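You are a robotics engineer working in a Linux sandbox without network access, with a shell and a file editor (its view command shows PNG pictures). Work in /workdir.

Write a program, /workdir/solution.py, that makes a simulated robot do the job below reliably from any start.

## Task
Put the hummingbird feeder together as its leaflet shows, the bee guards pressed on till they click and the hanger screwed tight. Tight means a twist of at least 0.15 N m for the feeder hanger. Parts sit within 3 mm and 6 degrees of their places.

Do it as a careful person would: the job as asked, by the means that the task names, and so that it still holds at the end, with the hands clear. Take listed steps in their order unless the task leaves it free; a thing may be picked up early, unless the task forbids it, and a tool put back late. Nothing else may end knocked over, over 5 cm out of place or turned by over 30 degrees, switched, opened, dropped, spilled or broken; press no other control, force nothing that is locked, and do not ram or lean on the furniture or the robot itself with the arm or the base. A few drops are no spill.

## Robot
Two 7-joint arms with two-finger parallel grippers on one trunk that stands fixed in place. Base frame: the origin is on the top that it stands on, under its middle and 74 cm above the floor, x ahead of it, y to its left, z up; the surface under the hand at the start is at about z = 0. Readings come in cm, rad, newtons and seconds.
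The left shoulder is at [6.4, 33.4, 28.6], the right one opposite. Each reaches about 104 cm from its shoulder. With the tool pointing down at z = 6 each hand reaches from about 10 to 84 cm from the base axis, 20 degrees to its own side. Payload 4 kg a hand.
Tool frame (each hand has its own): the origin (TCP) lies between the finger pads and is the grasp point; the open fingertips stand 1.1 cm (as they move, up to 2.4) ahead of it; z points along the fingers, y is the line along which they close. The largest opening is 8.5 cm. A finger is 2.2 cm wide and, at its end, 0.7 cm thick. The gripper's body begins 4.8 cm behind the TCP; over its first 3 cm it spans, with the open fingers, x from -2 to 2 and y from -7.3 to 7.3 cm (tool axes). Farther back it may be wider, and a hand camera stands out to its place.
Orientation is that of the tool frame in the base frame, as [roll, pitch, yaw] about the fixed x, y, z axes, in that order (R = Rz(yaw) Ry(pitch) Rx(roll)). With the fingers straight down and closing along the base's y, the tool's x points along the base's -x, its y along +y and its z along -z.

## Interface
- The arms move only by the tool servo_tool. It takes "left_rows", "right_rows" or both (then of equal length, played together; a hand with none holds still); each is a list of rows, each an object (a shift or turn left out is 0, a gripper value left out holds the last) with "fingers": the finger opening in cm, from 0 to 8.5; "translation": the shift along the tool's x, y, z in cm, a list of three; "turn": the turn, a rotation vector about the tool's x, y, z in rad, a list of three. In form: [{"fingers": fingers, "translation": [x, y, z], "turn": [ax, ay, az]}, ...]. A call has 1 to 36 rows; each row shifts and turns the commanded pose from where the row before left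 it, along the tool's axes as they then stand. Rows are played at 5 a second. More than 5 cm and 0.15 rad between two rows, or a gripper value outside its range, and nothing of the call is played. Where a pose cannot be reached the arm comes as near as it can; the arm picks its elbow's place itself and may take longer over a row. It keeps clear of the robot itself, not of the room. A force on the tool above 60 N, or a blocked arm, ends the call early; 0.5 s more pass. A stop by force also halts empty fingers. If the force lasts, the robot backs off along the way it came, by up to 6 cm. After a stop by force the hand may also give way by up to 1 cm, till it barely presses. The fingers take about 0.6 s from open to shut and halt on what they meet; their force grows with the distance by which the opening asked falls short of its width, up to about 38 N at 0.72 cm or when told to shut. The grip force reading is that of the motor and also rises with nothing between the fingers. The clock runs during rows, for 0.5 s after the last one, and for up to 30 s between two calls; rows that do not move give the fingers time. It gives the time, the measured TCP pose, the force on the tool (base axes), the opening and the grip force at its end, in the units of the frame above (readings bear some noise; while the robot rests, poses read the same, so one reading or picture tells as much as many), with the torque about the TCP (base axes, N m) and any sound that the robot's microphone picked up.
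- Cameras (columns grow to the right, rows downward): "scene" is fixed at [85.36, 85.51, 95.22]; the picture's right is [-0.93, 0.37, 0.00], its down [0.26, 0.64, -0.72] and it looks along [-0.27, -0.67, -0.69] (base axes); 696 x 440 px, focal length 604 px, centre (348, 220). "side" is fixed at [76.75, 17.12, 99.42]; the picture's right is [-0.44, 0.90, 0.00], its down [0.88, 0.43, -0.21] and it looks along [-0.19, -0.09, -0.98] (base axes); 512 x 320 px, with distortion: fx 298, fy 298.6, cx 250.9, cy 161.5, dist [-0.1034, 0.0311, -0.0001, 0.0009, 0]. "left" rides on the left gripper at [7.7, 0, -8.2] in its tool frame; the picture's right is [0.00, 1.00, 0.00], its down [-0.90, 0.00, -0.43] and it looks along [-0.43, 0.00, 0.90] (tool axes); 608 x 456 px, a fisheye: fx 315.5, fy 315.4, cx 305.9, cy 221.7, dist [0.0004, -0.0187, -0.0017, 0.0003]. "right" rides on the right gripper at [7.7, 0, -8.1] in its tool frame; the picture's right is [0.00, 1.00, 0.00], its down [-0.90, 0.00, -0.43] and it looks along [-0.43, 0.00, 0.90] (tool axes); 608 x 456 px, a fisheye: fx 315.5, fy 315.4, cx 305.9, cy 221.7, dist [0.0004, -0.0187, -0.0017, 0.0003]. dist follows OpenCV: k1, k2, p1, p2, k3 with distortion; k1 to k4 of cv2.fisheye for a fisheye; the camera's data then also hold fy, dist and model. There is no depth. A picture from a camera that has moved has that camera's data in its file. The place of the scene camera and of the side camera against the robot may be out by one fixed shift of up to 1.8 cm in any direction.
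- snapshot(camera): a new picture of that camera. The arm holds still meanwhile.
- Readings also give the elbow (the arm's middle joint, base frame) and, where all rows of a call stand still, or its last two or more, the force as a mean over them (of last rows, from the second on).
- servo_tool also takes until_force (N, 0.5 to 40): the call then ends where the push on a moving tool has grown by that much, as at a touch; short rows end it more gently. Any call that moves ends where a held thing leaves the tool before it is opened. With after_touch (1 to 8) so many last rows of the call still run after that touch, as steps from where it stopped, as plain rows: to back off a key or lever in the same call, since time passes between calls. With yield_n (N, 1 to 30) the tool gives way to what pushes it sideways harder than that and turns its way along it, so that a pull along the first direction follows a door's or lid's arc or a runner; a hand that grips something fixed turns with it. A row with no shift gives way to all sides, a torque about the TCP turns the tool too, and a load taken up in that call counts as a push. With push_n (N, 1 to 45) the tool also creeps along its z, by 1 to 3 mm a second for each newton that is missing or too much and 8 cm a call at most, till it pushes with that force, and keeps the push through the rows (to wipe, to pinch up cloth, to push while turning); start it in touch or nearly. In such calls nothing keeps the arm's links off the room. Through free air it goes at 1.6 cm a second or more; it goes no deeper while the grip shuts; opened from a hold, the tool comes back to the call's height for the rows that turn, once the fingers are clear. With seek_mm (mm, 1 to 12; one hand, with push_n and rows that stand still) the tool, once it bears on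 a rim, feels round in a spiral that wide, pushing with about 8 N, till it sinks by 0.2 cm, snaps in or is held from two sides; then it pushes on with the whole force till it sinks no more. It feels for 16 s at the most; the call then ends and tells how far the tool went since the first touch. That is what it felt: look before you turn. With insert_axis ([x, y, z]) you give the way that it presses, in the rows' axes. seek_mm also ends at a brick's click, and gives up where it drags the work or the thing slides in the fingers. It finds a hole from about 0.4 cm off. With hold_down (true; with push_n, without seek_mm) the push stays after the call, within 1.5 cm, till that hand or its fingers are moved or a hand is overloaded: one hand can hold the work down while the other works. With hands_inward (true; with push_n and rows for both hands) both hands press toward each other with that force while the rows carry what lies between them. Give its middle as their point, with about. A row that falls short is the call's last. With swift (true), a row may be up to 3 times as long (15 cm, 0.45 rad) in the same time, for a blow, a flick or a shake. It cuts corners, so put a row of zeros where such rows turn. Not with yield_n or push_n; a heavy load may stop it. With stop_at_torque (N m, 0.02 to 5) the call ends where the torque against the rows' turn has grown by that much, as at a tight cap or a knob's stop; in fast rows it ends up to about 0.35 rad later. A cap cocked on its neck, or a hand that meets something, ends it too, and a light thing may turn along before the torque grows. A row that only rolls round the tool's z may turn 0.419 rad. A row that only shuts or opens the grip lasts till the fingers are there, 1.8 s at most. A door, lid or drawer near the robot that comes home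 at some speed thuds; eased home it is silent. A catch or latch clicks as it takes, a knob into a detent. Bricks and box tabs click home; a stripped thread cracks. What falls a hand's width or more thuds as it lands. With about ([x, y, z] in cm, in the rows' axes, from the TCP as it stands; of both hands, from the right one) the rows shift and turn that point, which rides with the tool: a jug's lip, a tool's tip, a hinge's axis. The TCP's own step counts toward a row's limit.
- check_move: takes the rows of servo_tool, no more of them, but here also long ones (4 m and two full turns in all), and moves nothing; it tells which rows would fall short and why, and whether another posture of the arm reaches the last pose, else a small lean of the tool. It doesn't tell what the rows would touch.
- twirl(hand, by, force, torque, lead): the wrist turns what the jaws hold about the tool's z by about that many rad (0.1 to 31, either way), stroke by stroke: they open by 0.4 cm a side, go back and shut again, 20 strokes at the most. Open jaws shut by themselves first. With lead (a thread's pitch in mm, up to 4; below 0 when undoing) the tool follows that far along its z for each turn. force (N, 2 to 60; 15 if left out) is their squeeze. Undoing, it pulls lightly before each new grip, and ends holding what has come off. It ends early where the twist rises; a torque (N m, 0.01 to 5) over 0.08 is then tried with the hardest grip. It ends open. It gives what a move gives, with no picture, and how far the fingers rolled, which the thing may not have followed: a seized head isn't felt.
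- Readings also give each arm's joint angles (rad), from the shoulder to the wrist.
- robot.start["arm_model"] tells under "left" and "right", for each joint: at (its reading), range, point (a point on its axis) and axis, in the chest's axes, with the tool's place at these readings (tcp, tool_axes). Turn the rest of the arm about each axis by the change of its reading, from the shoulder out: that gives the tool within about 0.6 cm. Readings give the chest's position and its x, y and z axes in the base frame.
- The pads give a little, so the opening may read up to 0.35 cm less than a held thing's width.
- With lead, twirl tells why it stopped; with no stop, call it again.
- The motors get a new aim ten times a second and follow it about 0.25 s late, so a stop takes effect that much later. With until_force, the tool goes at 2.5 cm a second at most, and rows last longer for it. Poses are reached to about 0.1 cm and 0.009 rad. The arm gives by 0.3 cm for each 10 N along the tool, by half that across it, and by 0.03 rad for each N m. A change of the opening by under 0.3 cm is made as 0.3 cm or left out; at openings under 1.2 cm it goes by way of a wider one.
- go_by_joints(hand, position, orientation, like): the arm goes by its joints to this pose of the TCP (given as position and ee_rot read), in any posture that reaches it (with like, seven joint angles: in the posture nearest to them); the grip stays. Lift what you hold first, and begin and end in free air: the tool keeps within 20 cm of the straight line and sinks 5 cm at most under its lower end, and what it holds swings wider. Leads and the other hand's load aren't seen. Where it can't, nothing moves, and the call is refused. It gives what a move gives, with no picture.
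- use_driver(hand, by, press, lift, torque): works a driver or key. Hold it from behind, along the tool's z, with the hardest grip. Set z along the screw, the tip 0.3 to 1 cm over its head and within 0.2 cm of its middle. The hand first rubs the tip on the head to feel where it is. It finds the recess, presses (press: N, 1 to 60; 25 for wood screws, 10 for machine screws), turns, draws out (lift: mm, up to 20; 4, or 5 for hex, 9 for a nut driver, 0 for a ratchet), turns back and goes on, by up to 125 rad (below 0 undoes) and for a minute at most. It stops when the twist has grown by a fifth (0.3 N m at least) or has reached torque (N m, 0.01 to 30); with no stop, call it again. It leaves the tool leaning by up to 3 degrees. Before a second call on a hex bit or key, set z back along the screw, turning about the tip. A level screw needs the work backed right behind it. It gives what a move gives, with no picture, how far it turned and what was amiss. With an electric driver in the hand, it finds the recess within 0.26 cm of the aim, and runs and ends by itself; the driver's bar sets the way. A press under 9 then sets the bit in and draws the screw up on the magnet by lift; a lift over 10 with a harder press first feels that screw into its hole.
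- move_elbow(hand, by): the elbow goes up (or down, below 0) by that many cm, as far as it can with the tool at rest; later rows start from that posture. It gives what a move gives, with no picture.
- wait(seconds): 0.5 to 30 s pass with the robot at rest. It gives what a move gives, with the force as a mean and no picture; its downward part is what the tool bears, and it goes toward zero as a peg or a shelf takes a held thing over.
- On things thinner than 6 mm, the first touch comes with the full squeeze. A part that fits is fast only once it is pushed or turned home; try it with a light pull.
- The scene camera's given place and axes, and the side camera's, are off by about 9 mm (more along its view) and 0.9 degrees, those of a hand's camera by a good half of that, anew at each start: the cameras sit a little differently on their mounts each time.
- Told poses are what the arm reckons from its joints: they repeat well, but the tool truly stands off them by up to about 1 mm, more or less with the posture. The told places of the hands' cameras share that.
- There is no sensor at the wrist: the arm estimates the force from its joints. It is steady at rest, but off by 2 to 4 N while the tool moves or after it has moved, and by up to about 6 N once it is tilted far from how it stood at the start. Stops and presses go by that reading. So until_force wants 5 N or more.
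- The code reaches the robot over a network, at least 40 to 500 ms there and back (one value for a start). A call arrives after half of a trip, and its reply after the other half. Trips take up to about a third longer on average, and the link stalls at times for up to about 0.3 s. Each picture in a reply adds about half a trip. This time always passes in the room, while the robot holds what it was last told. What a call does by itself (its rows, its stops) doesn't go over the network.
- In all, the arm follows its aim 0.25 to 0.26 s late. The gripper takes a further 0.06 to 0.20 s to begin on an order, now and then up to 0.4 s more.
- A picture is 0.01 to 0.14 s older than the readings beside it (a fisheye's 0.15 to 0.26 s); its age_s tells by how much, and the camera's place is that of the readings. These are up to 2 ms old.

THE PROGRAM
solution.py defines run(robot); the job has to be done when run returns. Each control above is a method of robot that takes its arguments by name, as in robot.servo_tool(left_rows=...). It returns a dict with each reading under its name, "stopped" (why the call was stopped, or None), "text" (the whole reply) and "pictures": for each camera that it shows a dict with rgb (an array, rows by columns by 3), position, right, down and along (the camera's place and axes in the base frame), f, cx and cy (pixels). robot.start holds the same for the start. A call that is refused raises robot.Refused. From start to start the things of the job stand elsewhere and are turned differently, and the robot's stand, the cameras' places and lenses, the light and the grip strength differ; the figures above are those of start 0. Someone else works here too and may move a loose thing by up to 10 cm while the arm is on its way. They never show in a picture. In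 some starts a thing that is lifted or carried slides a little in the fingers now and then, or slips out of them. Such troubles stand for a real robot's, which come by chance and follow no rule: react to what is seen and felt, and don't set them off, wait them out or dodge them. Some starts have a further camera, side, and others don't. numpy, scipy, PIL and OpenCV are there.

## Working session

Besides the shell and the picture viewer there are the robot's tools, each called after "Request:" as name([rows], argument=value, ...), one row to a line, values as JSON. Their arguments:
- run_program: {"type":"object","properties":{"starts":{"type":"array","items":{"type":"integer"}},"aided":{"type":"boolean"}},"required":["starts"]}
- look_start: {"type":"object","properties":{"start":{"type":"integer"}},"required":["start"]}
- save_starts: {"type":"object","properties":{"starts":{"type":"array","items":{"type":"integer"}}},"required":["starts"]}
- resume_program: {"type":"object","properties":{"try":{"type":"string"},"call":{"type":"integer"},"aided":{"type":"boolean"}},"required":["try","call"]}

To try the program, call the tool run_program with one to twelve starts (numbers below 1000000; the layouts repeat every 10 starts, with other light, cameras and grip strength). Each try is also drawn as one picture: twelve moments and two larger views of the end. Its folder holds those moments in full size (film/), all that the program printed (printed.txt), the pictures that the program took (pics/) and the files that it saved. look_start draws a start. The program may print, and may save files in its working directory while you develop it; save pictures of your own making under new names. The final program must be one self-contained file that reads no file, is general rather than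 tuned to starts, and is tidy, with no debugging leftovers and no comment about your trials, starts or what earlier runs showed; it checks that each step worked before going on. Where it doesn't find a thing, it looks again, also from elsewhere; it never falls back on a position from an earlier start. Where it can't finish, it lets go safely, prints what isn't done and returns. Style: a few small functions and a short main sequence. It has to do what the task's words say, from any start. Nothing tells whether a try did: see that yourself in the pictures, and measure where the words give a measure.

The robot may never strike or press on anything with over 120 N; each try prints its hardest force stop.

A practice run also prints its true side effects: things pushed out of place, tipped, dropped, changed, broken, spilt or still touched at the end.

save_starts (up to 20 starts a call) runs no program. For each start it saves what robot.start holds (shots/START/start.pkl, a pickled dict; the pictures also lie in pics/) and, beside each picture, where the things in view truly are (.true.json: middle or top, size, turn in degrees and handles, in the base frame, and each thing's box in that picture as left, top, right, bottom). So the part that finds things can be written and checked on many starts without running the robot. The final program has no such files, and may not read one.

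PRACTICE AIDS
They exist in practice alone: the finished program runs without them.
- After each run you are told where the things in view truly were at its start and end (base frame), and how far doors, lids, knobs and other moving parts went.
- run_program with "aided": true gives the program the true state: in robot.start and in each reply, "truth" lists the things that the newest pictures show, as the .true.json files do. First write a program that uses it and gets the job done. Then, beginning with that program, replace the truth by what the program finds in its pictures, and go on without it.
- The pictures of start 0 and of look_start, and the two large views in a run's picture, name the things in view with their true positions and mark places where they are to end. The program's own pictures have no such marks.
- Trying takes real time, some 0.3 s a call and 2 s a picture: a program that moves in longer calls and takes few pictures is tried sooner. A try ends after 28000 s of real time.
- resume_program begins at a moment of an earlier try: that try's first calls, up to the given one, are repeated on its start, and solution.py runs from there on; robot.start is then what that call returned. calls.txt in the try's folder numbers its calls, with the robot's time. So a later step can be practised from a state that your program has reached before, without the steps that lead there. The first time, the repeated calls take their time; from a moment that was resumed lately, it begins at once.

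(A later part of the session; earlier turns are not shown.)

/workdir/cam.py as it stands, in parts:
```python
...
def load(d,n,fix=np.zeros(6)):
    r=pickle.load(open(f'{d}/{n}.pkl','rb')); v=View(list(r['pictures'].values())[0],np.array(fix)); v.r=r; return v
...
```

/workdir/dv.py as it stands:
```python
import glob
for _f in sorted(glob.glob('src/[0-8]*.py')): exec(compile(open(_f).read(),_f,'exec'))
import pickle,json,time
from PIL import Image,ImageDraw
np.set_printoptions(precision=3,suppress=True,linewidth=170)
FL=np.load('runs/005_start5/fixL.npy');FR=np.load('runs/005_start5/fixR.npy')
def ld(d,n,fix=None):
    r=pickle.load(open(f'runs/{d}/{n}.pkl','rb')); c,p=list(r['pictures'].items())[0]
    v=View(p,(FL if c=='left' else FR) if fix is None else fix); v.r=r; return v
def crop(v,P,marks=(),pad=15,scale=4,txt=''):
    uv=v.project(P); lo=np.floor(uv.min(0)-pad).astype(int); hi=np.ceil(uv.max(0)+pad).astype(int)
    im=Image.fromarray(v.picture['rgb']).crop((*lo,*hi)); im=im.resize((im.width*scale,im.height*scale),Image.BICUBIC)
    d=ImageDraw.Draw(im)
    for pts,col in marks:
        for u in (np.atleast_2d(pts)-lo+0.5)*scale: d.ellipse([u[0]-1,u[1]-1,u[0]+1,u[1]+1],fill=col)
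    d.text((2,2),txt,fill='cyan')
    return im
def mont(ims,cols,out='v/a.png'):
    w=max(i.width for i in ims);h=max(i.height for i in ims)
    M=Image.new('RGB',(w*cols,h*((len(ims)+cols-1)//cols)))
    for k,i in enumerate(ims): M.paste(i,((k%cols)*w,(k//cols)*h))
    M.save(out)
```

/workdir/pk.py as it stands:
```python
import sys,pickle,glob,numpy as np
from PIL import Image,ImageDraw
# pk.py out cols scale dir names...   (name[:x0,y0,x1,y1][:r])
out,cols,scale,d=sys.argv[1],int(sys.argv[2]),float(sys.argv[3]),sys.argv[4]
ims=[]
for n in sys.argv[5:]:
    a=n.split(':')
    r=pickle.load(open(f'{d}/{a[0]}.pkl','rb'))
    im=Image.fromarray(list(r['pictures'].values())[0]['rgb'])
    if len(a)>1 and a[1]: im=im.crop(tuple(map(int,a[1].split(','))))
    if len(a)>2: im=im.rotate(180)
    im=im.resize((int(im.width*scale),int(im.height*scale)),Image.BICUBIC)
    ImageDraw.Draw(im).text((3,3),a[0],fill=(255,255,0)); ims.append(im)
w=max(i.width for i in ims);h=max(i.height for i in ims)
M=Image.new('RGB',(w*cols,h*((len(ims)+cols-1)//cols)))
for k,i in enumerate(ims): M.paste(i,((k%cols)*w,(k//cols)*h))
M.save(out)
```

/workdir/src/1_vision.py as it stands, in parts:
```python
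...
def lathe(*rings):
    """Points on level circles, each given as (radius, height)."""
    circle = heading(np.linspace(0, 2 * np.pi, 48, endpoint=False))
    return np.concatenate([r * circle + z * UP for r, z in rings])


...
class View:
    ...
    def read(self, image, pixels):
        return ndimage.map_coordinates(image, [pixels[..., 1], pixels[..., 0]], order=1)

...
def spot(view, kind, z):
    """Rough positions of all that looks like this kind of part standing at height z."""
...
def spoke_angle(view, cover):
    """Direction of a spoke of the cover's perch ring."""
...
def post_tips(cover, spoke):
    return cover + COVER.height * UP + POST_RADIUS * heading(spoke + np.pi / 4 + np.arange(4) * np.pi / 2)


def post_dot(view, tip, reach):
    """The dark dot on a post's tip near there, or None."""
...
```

```bash
cd /workdir && cat > t7.py <<'EOF'
import json,glob,numpy as np
for s in range(10):
    T={}
    for f in glob.glob(f'shots/{s}/pics/*.true.json'):
        for t in json.load(open(f))['things']: T[(t['name'],tuple(t['centre']))]=t
    g=lambda n:[t for t in T.values() if n in t['name']]
    b=np.array(g('basin')[0]['centre'][:2]);h=np.array(g('hanger')[0]['centre'][:2]);l=g('leaflet')[0]
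    print(s,'basin',b,'hanger',h,'leaf',l['centre'],l['yaw'],l['size'],{tuple(t['size']) for t in T.values() if 'leaf' not in t['name']} if s<2 else '')
    for t in g('guard')+g('flower')+g('moat'):
        p=np.array(t['centre'][:2])
        if np.linalg.norm(p-b)<15 or np.linalg.norm(p-h)<9: print('    ',t['name'],p,'basin',np.linalg.norm(p-b).round(1),(p-b).round(1),'hanger',np.linalg.norm(p-h).round(1),(p-h).round(1))
EOF
python3 t7.py; tail -n 40 runs/012_start5/printed.txt | cut -c1-200; cat solution.py | tail -n 25; head -c 600 runs/012_start5/calls.txt
```

```text
0 basin [48.4 -3.8] hanger [40.1 28.3] leaf [21.2, 2.5, 13.3] 96.0 [42.0, 19.3, 26.5] {(2.9, 2.7, 10.6), (20.6, 20.6, 3.0), (1.4, 1.4, 1.5), (4.8, 4.8, 1.7), (3.6, 3.4, 1.0), (14.8, 14.8, 6.8)}
     bee guard [37.3  3.4] basin 13.2 [-11.1   7.2] hanger 25.1 [ -2.8 -24.9]
     bee guard [39.9 22. ] basin 27.2 [-8.5 25.8] hanger 6.3 [-0.2 -6.3]
     feeder flower [47.1  9.4] basin 13.3 [-1.3 13.2] hanger 20.2 [  7.  -18.9]
1 basin [41.9 -7.2] hanger [36.9 22. ] leaf [18.5, -3.2, 13.3] 94.0 [42.0, 19.3, 26.5] {(2.9, 2.7, 10.6), (20.6, 20.6, 3.0), (1.4, 1.4, 1.5), (4.8, 4.8, 1.7), (3.6, 3.4, 1.0), (14.8, 14.8, 6.8)}
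     bee guard [34.3  5.5] basin 14.8 [-7.6 12.7] hanger 16.7 [ -2.6 -16.5]
     bee guard [39.2  3.6] basin 11.1 [-2.7 10.8] hanger 18.5 [  2.3 -18.4]
     bee guard [35.9 15.6] basin 23.6 [-6.  22.8] hanger 6.5 [-1.  -6.4]
     feeder flower [45.4  6.5] basin 14.1 [ 3.5 13.7] hanger 17.7 [  8.5 -15.5]
2 basin [45.4 -2.8] hanger [42.8 30.3] leaf [22.3, 6.4, 13.3] 90.0 [42.0, 19.3, 26.5] 
     bee guard [44.9  8.5] basin 11.3 [-0.5 11.3] hanger 21.9 [  2.1 -21.8]
     feeder flower [50.7 10.9] basin 14.7 [ 5.3 13.7] hanger 20.9 [  7.9 -19.4]
3 basin [46.9 -4.2] hanger [34.6 27.6] leaf [21.3, -2.1, 13.3] 91.0 [42.0, 19.3, 26.5] 
     bee guard [53.3  7.3] basin 13.2 [ 6.4 11.5] hanger 27.6 [ 18.7 -20.3]
     feeder flower [48.2  9.6] basin 13.9 [ 1.3 13.8] hanger 22.6 [ 13.6 -18. ]
4 basin [45.6 -4.7] hanger [32.6 21.3] leaf [17.3, 4.8, 13.3] 86.0 [42.0, 19.3, 26.5] 
     bee guard [42.8  6.4] basin 11.4 [-2.8 11.1] hanger 18.1 [ 10.2 -14.9]
     feeder flower [50.2  8.6] basin 14.1 [ 4.6 13.3] hanger 21.7 [ 17.6 -12.7]
5 basin [47.9 -4.2] hanger [40.8 30.6] leaf [17.7, -0.8, 13.3] 96.0 [42.0, 19.3, 26.5] 
     ant moat [48.5 26. ] basin 30.2 [ 0.6 30.2] hanger 9.0 [ 7.7 -4.6]
6 basin [45.7 -3.2] hanger [40.8 25.7] leaf [16.2, 3.8, 13.3] 88.0 [42.0, 19.3, 26.5] 
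     bee guard [34.3  3.7] basin 13.3 [-11.4   6.9] hanger 22.9 [ -6.5 -22. ]
     bee guard [43.2 19.2] basin 22.5 [-2.5 22.4] hanger 6.9 [ 2.4 -6.5]
     bee guard [47.2 11.4] basin 14.7 [ 1.5 14.6] hanger 15.7 [  6.4 -14.3]
     ant moat [47.9 28.4] basin 31.7 [ 2.2 31.6] hanger 7.6 [7.1 2.7]
7 basin [45.5 -5.8] hanger [39.5 21.9] leaf [20.1, 0.2, 13.3] 91.0 [42.0, 19.3, 26.5] 
     bee guard [48.1  6.6] basin 12.7 [ 2.6 12.4] hanger 17.6 [  8.6 -15.3]
     bee guard [40.6 17.3] basin 23.6 [-4.9 23.1] hanger 4.7 [ 1.1 -4.6]
8 basin [47.8 -5.4] hanger [41.4 26.8] leaf [19.6, -6.2, 13.3] 93.0 [42.0, 19.3, 26.5] 
     bee guard [34.  -1.1] basin 14.5 [-13.8   4.3] hanger 28.9 [ -7.4 -27.9]
9 basin [49.8 -5.3] hanger [29.  24.5] leaf [20.5, -3.6, 13.3] 82.0 [42.0, 19.3, 26.5] 
     bee guard [43.   7.3] basin 14.3 [-6.8 12.6] hanger 22.2 [ 14.  -17.2]
free [47.91, -4.23, 16.38] yaw -0.098 F [0.2, 1.2, -0.3] T [0.02, 0.09, 0.07] 0.41  None | rel 297.0 basin 58.0 0 cover 87.0 hz 10.9 0
free [47.88, -4.3, 16.38] yaw -0.197 F [-0.6, 1.1, 0.6] T [-0.13, 0.04, 0.01] 0.41  None | rel 297.0 basin 52.0 0 cover 81.0 hz 10.9 0
free [47.9, -4.32, 16.38] yaw -0.298 F [0.0, 0.4, 0.3] T [-0.04, 0.14, 0.06] 0.41  None | rel 296.0 basin 47.0 0 cover 75.0 hz 10.9 0
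free [47.89, -4.29, 16.38] yaw -0.396 F [0.5, 0.3, 0.2] T [0.2, 0.2, 0.09] 0.41  None | rel 297.0 basin 41.0 0 cover 70.0 hz 10.9 0
down [47.88, -4.28, 16.38] yaw -0.396 F [1.0, -1.6, 6.5] T [0.28, 0.31, 0.12] 0.41  None | rel 296.0 basin 41.0 0 cover 70.0 hz 10.9 0
turn [47.83, -4.28, 16.38] yaw -0.499 F [-2.2, 0.5, 6.0] T [0.06, 0.01, 0.17] 0.41  None | rel 296.0 basin 36.0 0 cover 64.0 hz 10.9 0
turn [47.86, -4.3, 16.38] yaw -0.590 F [-0.1, -0.1, 4.3] T [0.29, 0.13, 0.28] 0.41  None | rel 296.0 basin 31.0 0 cover 59.0 hz 10.9 0
turn [47.87, -4.29, 16.38] yaw -0.695 F [-1.1, 1.6, 5.2] T [-0.02, 0.16, 0.1] 0.41  None | rel 296.0 basin 25.0 0 cover 54.0 hz 10.9 0
turn [47.87, -4.23, 16.38] yaw -0.790 F [-0.6, 2.5, 5.9] T [-0.04, 0.18, 0.17] 0.41  None | rel 295.0 basin 20.0 0 cover 48.0 hz 10.9 0
turn [47.88, -4.23, 16.38] yaw -0.892 F [-1.4, 1.5, 5.3] T [-0.12, -0.17, 0.2] 0.41  None | rel 295.0 basin 14.0 0 cover 43.0 hz 10.9 0
turn [47.92, -4.32, 16.36] yaw -0.995 F [-0.4, 0.7, 5.4] T [-0.04, 0.02, 0.19] 0.41  None | rel 295.0 basin 8.0 0 cover 37.0 hz 10.9 0
turn [47.93, -4.3, 16.35] yaw -1.092 F [1.0, -0.4, 5.4] T [0.04, 0.09, 0.21] 0.41  None | rel 295.0 basin 3.0 0 cover 31.0 hz 10.9 0
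down [47.92, -4.29, 16.35] yaw -1.095 F [1.9, -1.6, 11.7] T [0.14, 0.19, 0.17] 0.41  None | rel 295.0 basin 3.0 0 cover 31.0 hz 10.9 0
turn [47.87, -4.23, 16.35] yaw -1.192 F [-0.2, -0.7, 11.4] T [0.09, 0.35, 0.38] 0.41  None | rel 292.0 basin 0.0 0 cover 29.0 hz 10.9 0
turn [47.86, -4.23, 16.35] yaw -1.285 F [0.2, 0.4, 11.5] T [-0.21, 0.06, 0.33] 0.41  None | rel 291.0 basin -4.0 0 cover 24.0 hz 10.9 0
turn [47.86, -4.21, 16.35] yaw -1.391 F [-0.4, 1.8, 12.5] T [0.0, 0.24, 0.37] 0.41  None | rel 291.0 basin -10.0 0 cover 19.0 hz 10.9 0
turn [47.85, -4.25, 16.34] yaw -1.492 F [-0.3, -0.3, 13.0] T [-0.04, 0.07, 0.34] 0.41  None | rel 290.0 basin -15.0 0 cover 13.0 hz 10.9 0
turn [47.83, -4.23, 16.36] yaw -1.585 F [-0.7, -0.3, 12.0] T [0.01, 0.01, 0.29] 0.41  None | rel 290.0 basin -20.0 0 cover 8.0 hz 10.9 0
turn [47.83, -4.25, 16.36] yaw -1.684 F [0.0, -0.8, 12.1] T [0.0, 0.27, 0.24] 0.41  None | rel 290.0 basin -26.0 0 cover 3.0 hz 10.9 0
turn [47.85, -4.24, 16.36] yaw -1.786 F [0.5, -1.6, 12.8] T [0.17, 0.32, 0.36] 0.41  None | rel 289.0 basin -31.0 0 cover -3.0 hz 10.9 0
down [47.84, -4.23, 16.35] yaw -1.789 F [1.5, -2.0, 19.1] T [0.22, 0.33, 0.26] 0.41  None | rel 290.0 basin -32.0 0 cover -3.0 hz 10.9 0
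turn [47.82, -4.22, 16.35] yaw -1.883 F [-1.4, -0.2, 19.8] T [0.0, 0.23, 0.42] 0.41  None | rel 286.0 basin -33.0 0 cover -5.0 hz 10.9 0
turn [47.8, -4.19, 16.35] yaw -1.979 F [-1.9, -0.4, 19.2] T [0.18, 0.12, 0.48] 0.41  None | rel 285.0 basin -38.0 0 cover -10.0 hz 10.9 0
turn [47.83, -4.16, 16.34] yaw -2.082 F [-1.6, -1.3, 18.9] T [0.2, 0.15, 0.35] 0.41  None | rel 285.0 basin -44.0 0 cover -15.0 hz 10.9 0
turn [47.82, -4.17, 16.34] yaw -2.184 F [1.1, -1.1, 17.9] T [-0.07, 0.26, 0.54] 0.41  None | rel 285.0 basin -49.0 0 cover -21.0 hz 10.9 0
turn [47.85, -4.19, 16.34] yaw -2.283 F [0.5, -0.3, 18.3] T [0.14, 0.43, 0.47] 0.41  None | rel 285.0 basin -55.0 0 cover -26.0 hz 10.9 0
turn [47.8, -4.18, 16.33] yaw -2.384 F [-0.4, 0.6, 19.0] T [0.05, 0.55, 0.38] 0.41  None | rel 285.0 basin -61.0 0 cover -32.0 hz 10.9 0
turn [47.8, -4.19, 16.33] yaw -2.485 F [-1.1, -0.1, 19.0] T [0.13, 0.36, 0.51] 0.41  None | rel 284.0 basin -66.0 0 cover -38.0 hz 10.9 0
        if np.abs(e).max()<0.025: break
    print('fine',i,np.round(e,2))
def tru(r,*names):
    for t in r.get('truth',[]):
        if any(n in t['name'] for n in names): print('   TRUE',t['name'],t['centre'],t['yaw'],t['tilt'],t['foot_top_z'],{k:v for k,v in t.items() if k not in('name','centre','yaw','tilt','foot_top_z','box','size')})
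Z=np.array([0,0,1.])
def tn(r,name,p):
    t=min([t for t in r['truth'] if name in t['name']],key=lambda t:np.hypot(*(np.array(t['centre'])-p)[:2]))
    print('   TRUE',t['name'],t['centre'],t['yaw'],t['tilt'],t['foot_top_z'])
def run(robot):
    L,R=Arm(robot,'left'),Arm(robot,'right')
    L.last=robot.wait(seconds=0.5)
    def st(tag):
        r=robot.snapshot(camera='side')
        t={t['name']:t for t in r['truth']}
        h,b,c=[t[n] for n in ['feeder hanger','nectar basin','feeder cover']]
        print(tag,L.g('position'),'yaw %.3f'%L.g('ee_rot')[2],'F',L.g('wrist_force'),'T',L.g('ft_torque'),L.g('width'),(L.last['stopped'] or '')[:60],L.last.get('heard'),'| rel',(h['yaw']-b['yaw'])%360,'basin',b['yaw'],b['tilt'],'cover',c['yaw'],'hz',h['centre'][2],h['tilt'])
    u=np.array([42,-37.5,0]); u=u/np.linalg.norm(u)
    for k in range(4):
        L.servo([{'turn':[0,0,0.05]}]*2); st('free')
    for depth in range(3):
        d=-0.4*Z-0.14*u
        L.servo([{'translation':list(L.R.T@d/2)}]*2); st('down')
        for k in range(7):
            L.servo([{'turn':[0,0,0.05]}]*2); st('turn')
1 0.8 s servo_tool
2 9.0 s go_by_joints
3 9.8 s servo_tool
4 17.6 s go_by_joints
5 20.0 s servo_tool
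6 20.8 s servo_tool
7 21.6 s servo_tool
8 22.4 s servo_tool
9 23.4 s servo_tool
10 24.5 s wait
11 24.7 s snapshot
12 26.0 s servo_tool
13 27.1 s wait
14 27.2 s snapshot
15 28.2 s servo_tool
16 29.4 s wait
17 29.4 s snapshot
18 30.9 s servo_tool
19 32.0 s wait
20 32.2 s snapshot
21 33.7 s servo_tool
22 34.8 s wait
23 34.9 s snapshot
24 36.4 s servo_tool
25 37.5 s wait
26 37.6 s snapshot
27 39.1 s servo_tool
28 39.9 s servo_tool
29 40.8 s servo_tool
30 41.6 s servo_tool
31 43.2 s servo_tool
32 44
```

```bash
cd /workdir && python3 - <<'EOF'
import pickle,numpy as np,glob
for d,ns in [('006_start5','pre held0 held1 held2 held3 held4 done'),('008_start5','fh0 fa0 fi0 fd0 fh1 fa1 fh2 fa2 fh3 fa3'),('009_start5','gp0 gh0 ga0 gi0 gq0 gd0 gp1 gh1 ga1'),('010_start5','mh ma mi md hp0 hh ha hi')]:
    for n in ns.split():
        r=pickle.load(open(f'runs/{d}/{n}.pkl','rb')); c=list(r['pictures'])[0]
        print(n,r['tcp'],r['read'][c+'_ee_rot'],r['read'][c+'_width'],end=' | ')
    print()
EOF
mkdir -p v/tmp; for n in 008_start5/fh0 008_start5/fa0 008_start5/fa2 009_start5/gh0 009_start5/ga0 009_start5/gd0 010_start5/mh 010_start5/ma 010_start5/ha 006_start5/held0 006_start5/held2 010_start5/hh; do cp runs/$n.pkl v/tmp/; done; python3 pk.py v/a.png 4 1.1 v/tmp fh0:130,60,480,400 fa0:130,60,480,400 fa2:130,60,480,400 gh0:130,60,480,400 ga0:130,60,480,400 gd0:130,60,480,400 mh:130,60,480,400 ma:130,60,480,400 hh:130,60,480,400 ha:130,60,480,400 held0:130,60,480,400 held2:130,60,480,400
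```

```text
pre [ 45.62 -31.14   3.69] [-3.138, 0.005, 0.513] 4.52 | held0 [ 45.62 -31.15   3.68] [-3.138, 0.005, 0.513] 2.99 | held1 [ 45.62 -31.13   4.98] [3.14, 0.0, 0.504] 2.99 | held2 [ 45.63 -31.26  12.01] [-3.136, -0.002, 0.003] 2.99 | held3 [ 42.04 -16.08  11.94] [-3.141, 0.002, 0.0] 2.99 | held4 [36.03 -4.13 12.  ] [3.14, 0.002, -0.002] 2.99 | done [47.97 -4.   12.48] [-3.14, 0.003, -0.002] 4.52 | 
fh0 [56.05  9.74  2.64] [3.138, -0.002, 0.185] 3.39 | fa0 [51.57 -0.62 10.01] [-3.138, 0.0, -0.014] 3.39 | fi0 [51.61 -0.63  8.29] [3.136, 0.003, -0.014] 3.39 | fd0 [51.56 -0.67 15.81] [3.136, 0.002, -0.014] 4.44 | fh1 [58.48 21.25  2.55] [-3.14, 0.001, -0.564] 3.39 | fa1 [44.26 -0.52  9.98] [-3.14, 0.004, -0.017] 3.39 | fh2 [45.97 10.56  2.61] [3.137, 0.002, -0.293] 3.45 | fa2 [44.26 -7.82 10.05] [-3.14, 0.002, -0.016] 3.45 | fh3 [45.92 17.64  2.63] [3.137, -0.004, -0.311] 3.39 | fa3 [51.69 -8.   10.01] [3.136, 0.003, -0.014] 3.39 | 
gp0 [39.93  9.57  3.06] [3.138, -0.004, 0.0] 2.64 | gh0 [39.93  9.57  3.06] [3.14, -0.004, 0.0] 1.39 | ga0 [51.56 -0.61 10.42] [-3.14, 0.0, 0.0] 1.39 | gi0 [51.64 -0.66  7.91] [-3.14, 0.0, 0.0] 1.39 | gq0 [51.78 -0.7   7.47] [3.14, -0.007, 0.0] 1.39 | gd0 [51.67 -0.59 11.73] [3.142, 0.002, -0.002] 2.35 | gp1 [37.63 21.34  3.06] [3.14, 0.0, -0.005] 2.67 | gh1 [37.63 21.34  3.06] [3.14, 0.0, -0.005] 1.39 | ga1 [44.25 -0.73 10.49] [3.138, 0.001, -0.002] 1.39 | 
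mh [48.49 25.79  2.78] [-3.14, -0.002, 0.0] 4.76 | ma [48.06 -4.3  11.1 ] [3.138, 0.004, 0.002] 4.76 | mi [47.9  -4.23  7.98] [3.136, -0.005, -0.007] 4.76 | md [47.91 -4.32 13.91] [-3.138, -0.002, 0.003] 5.83 | hp0 [40.98 30.35 20.02] [-3.138, 0.0, 1.286] 2.52 | hh [40.82 30.43 10.45] [-3.142, 0.002, 1.293] 0.41 | ha [47.94 -4.31 18.84] [-3.14, 0.002, 0.0] 0.41 | hi [47.91 -4.26 16.35] [-3.141, 0.0, 0.0] 0.41 | 
```

View /workdir/v/a.png

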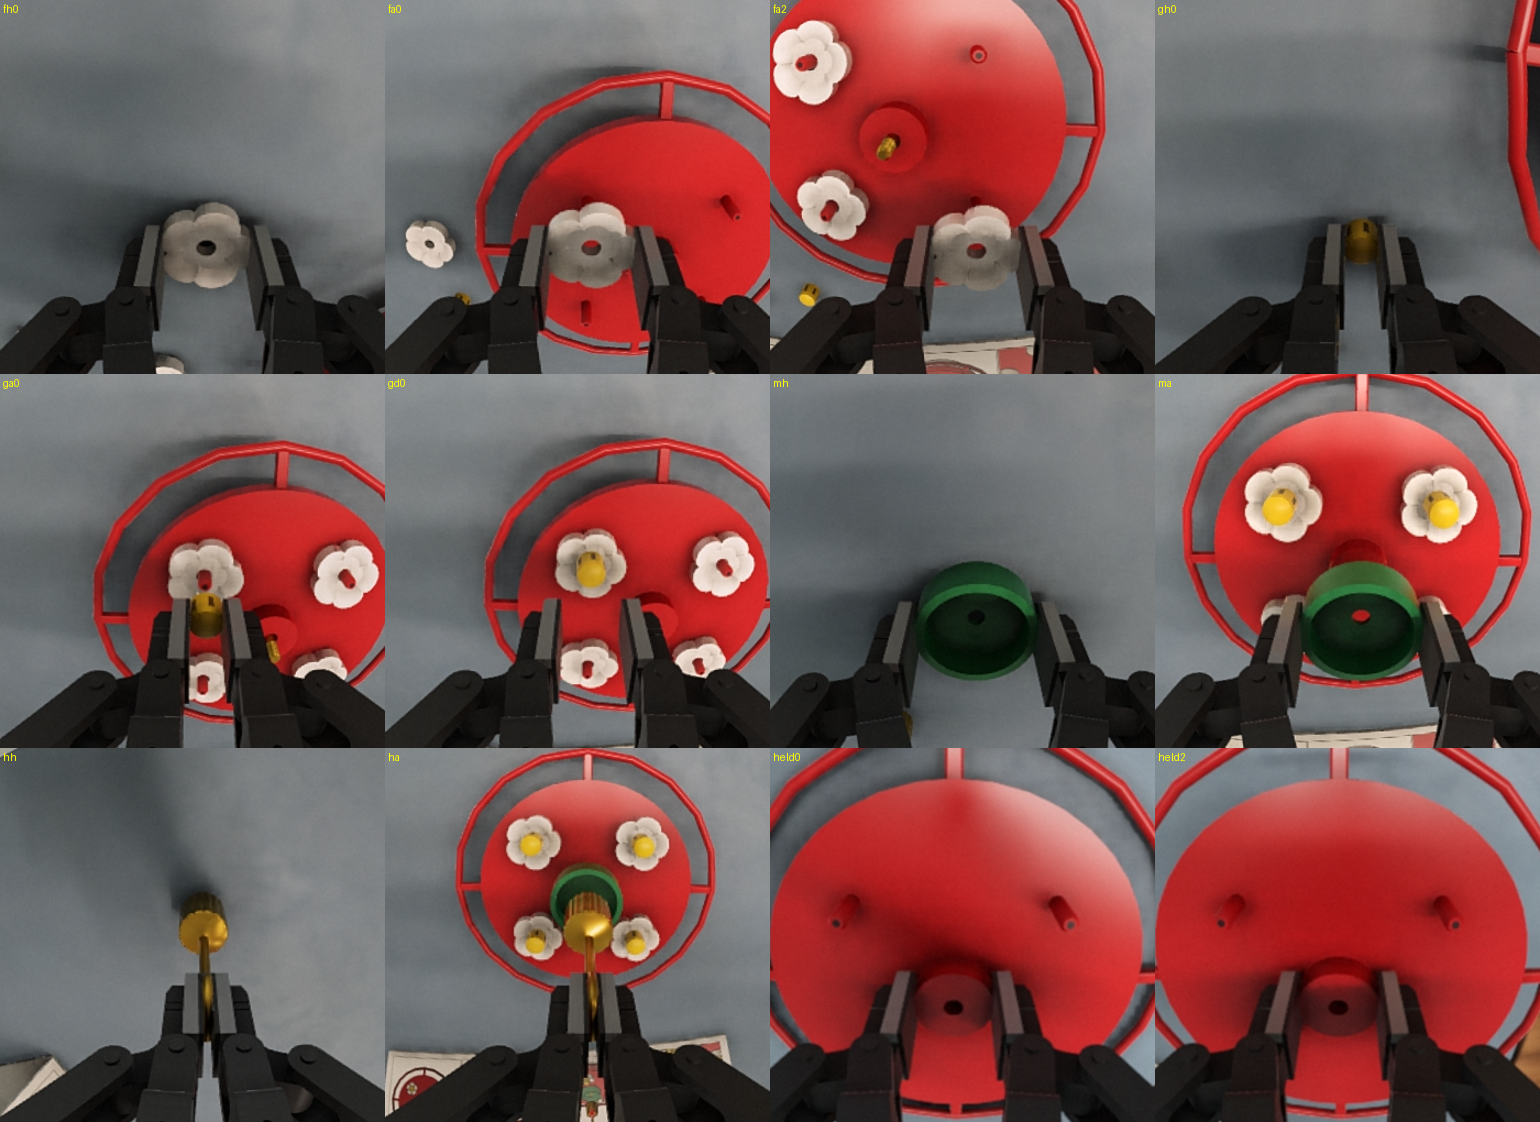

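```bash
cd /workdir && cat > t8.py <<'EOF'
exec(open('dv.py').read())
def inhand(k,v,z):
    g=v.r['tcp']-z*UP
    if k is FLOWER: p,s=fit([v],'white',FLOWER_HOLE,g,sign=-1,spans=(4,3,2))
    elif k is COVER: p,s=fit([v],'red',HUB_HOLE,g,sign=-1,spans=(4,3,2))
    else: p,s=fit([v],k.colour,k.shape,g)
    return ((p-v.r['tcp'])@v.r['R']).round(3),round(s,2)
for k,d,ns in [(COVER,'006_start5','held0 held1 held2 held3 held4')]+[(FLOWER,'008_start5',f'fh{i} fa{i}') for i in range(4)]+[(GUARD,'009_start5',f'gh{i} ga{i}') for i in range(2)]+[(MOAT,'010_start5','mh ma'),(HANGER,'010_start5','hh ha')]:
    V=[ld(d,n) for n in ns.split()]
    print(k.name,[inhand(k,v,V[0].r['tcp'][2]) for v in V])
for d,ns in [('008_start5','fa0 fa1 fa2 fa3 fd0 fd3'),('009_start5','ga0 ga1 gd0 gd1'),('010_start5','ma md ha')]:
    for n in ns.split():
        v=ld(d,n); f=spot(v,COVER,2.8)
        p,sh=fit([v],'red',COVER.shape,f[0][1] if f else [47.9,-4.1,2.8]); s=spoke_angle(v,p)
        tips=post_tips(p,s)
        dd=[post_dot(v,q,0.3) for q in tips]
        st=fit([v],'yellow',lathe((0.28, 5.6), (0.28, 6.55), (0.17, 6.8)),p*[1,1,0],spans=(4,2,2))
        print(n,round(f[0][0],2) if f else None,p[:2],round(sh,2),round(np.degrees(s),1),[None if a is None else (a-q)[:2].round(2).tolist() for a,q in zip(dd,tips)],st[0][:2],round(st[1],2))
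EOF
python3 t8.py
```

```text
cover [(array([0.003, 0.014, 3.68 ]), np.float64(1.0)), (array([-0.034, -0.004,  3.68 ]), np.float64(1.0)), (array([-0.016,  0.011,  3.68 ]), np.float64(1.0)), (array([-0.022,  0.04 ,  3.68 ]), np.float64(1.0)), (array([-0.013,  0.023,  3.68 ]), np.float64(1.0))]
flower [(array([0.044, 0.008, 2.64 ]), np.float64(1.0)), (array([0.06, 0.03, 2.64]), np.float64(1.0))]
flower [(array([-0.017,  0.023,  2.55 ]), np.float64(1.0)), (array([-0.044,  0.075,  2.55 ]), np.float64(1.0))]
flower [(array([-0.058,  0.039,  2.61 ]), np.float64(1.0)), (array([-0.074,  0.043,  2.61 ]), np.float64(1.0))]
flower [(array([-0.062,  0.067,  2.63 ]), np.float64(1.0)), (array([-0.056,  0.052,  2.631]), np.float64(1.0))]
bee guard [(array([0.014, 0.11 , 3.06 ]), np.float64(0.64)), (array([0.06 , 0.053, 3.06 ]), np.float64(0.69))]
bee guard [(array([0.155, 0.085, 3.06 ]), np.float64(0.65)), (array([0.159, 0.02 , 3.06 ]), np.float64(0.72))]
ant moat [(array([-0.091,  0.064,  2.78 ]), np.float64(0.61)), (array([-0.041,  0.057,  2.78 ]), np.float64(0.75))]
hanger [(array([-0.039, -0.013, 10.45 ]), np.float64(0.71)), (array([ 0.057,  0.044, 10.45 ]), np.float64(0.68))]
fa0 None [47.683 -4.215] 0.68 89.2 [[0.08, 0.05], None, [0.09, 0.02], None] [47.683 -4.215] 0.0
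fa1 0.79 [47.733 -4.321] 0.85 89.5 [None, [0.0, 0.06], [0.03, 0.0], [0.1, 0.0]] [47.787 -4.271] 0.99
fa2 0.77 [47.779 -4.287] 0.78 89.0 [None, None, [0.08, 0.0], [0.08, -0.04]] [47.835 -4.207] 0.92
fa3 None [47.823 -4.269] 0.62 0.8 [None, None, None, None] [47.823 -4.269] 0.0
fd0 0.8 [47.688 -4.293] 0.71 89.0 [[0.15, 0.05], None, [0.13, 0.04], None] [47.789 -4.222] 1.0
fd3 0.63 [47.893 -4.331] 0.69 0.2 [None, None, None, None] [47.893 -4.331] 0.0
ga0 None [47.858 -4.376] 0.69 0.0 [[0.13, 0.03], None, None, None] [47.81  -4.324] 1.0
ga1 0.66 [47.948 -4.428] 0.88 89.5 [[0.1, 0.08], None, [0.05, 0.06], None] [47.925 -4.348] 0.94
gd0 None [47.926 -4.389] 0.71 89.2 [None, None, None, None] [47.926 -4.389] 0.0
gd1 0.72 [48.003 -4.479] 0.94 89.5 [None, None, [0.05, 0.08], None] [47.993 -4.378] 1.0
ma 0.54 [47.862 -4.375] 0.75 89.5 [None, None, None, None] [47.862 -4.375] 0.0
md 0.56 [47.83 -4.34] 0.92 89.5 [None, None, None, None] [47.838 -4.411] 0.54
ha 0.65 [47.839 -4.335] 0.92 89.5 [None, None, None, None] [48.081 -4.152] 0.26
```

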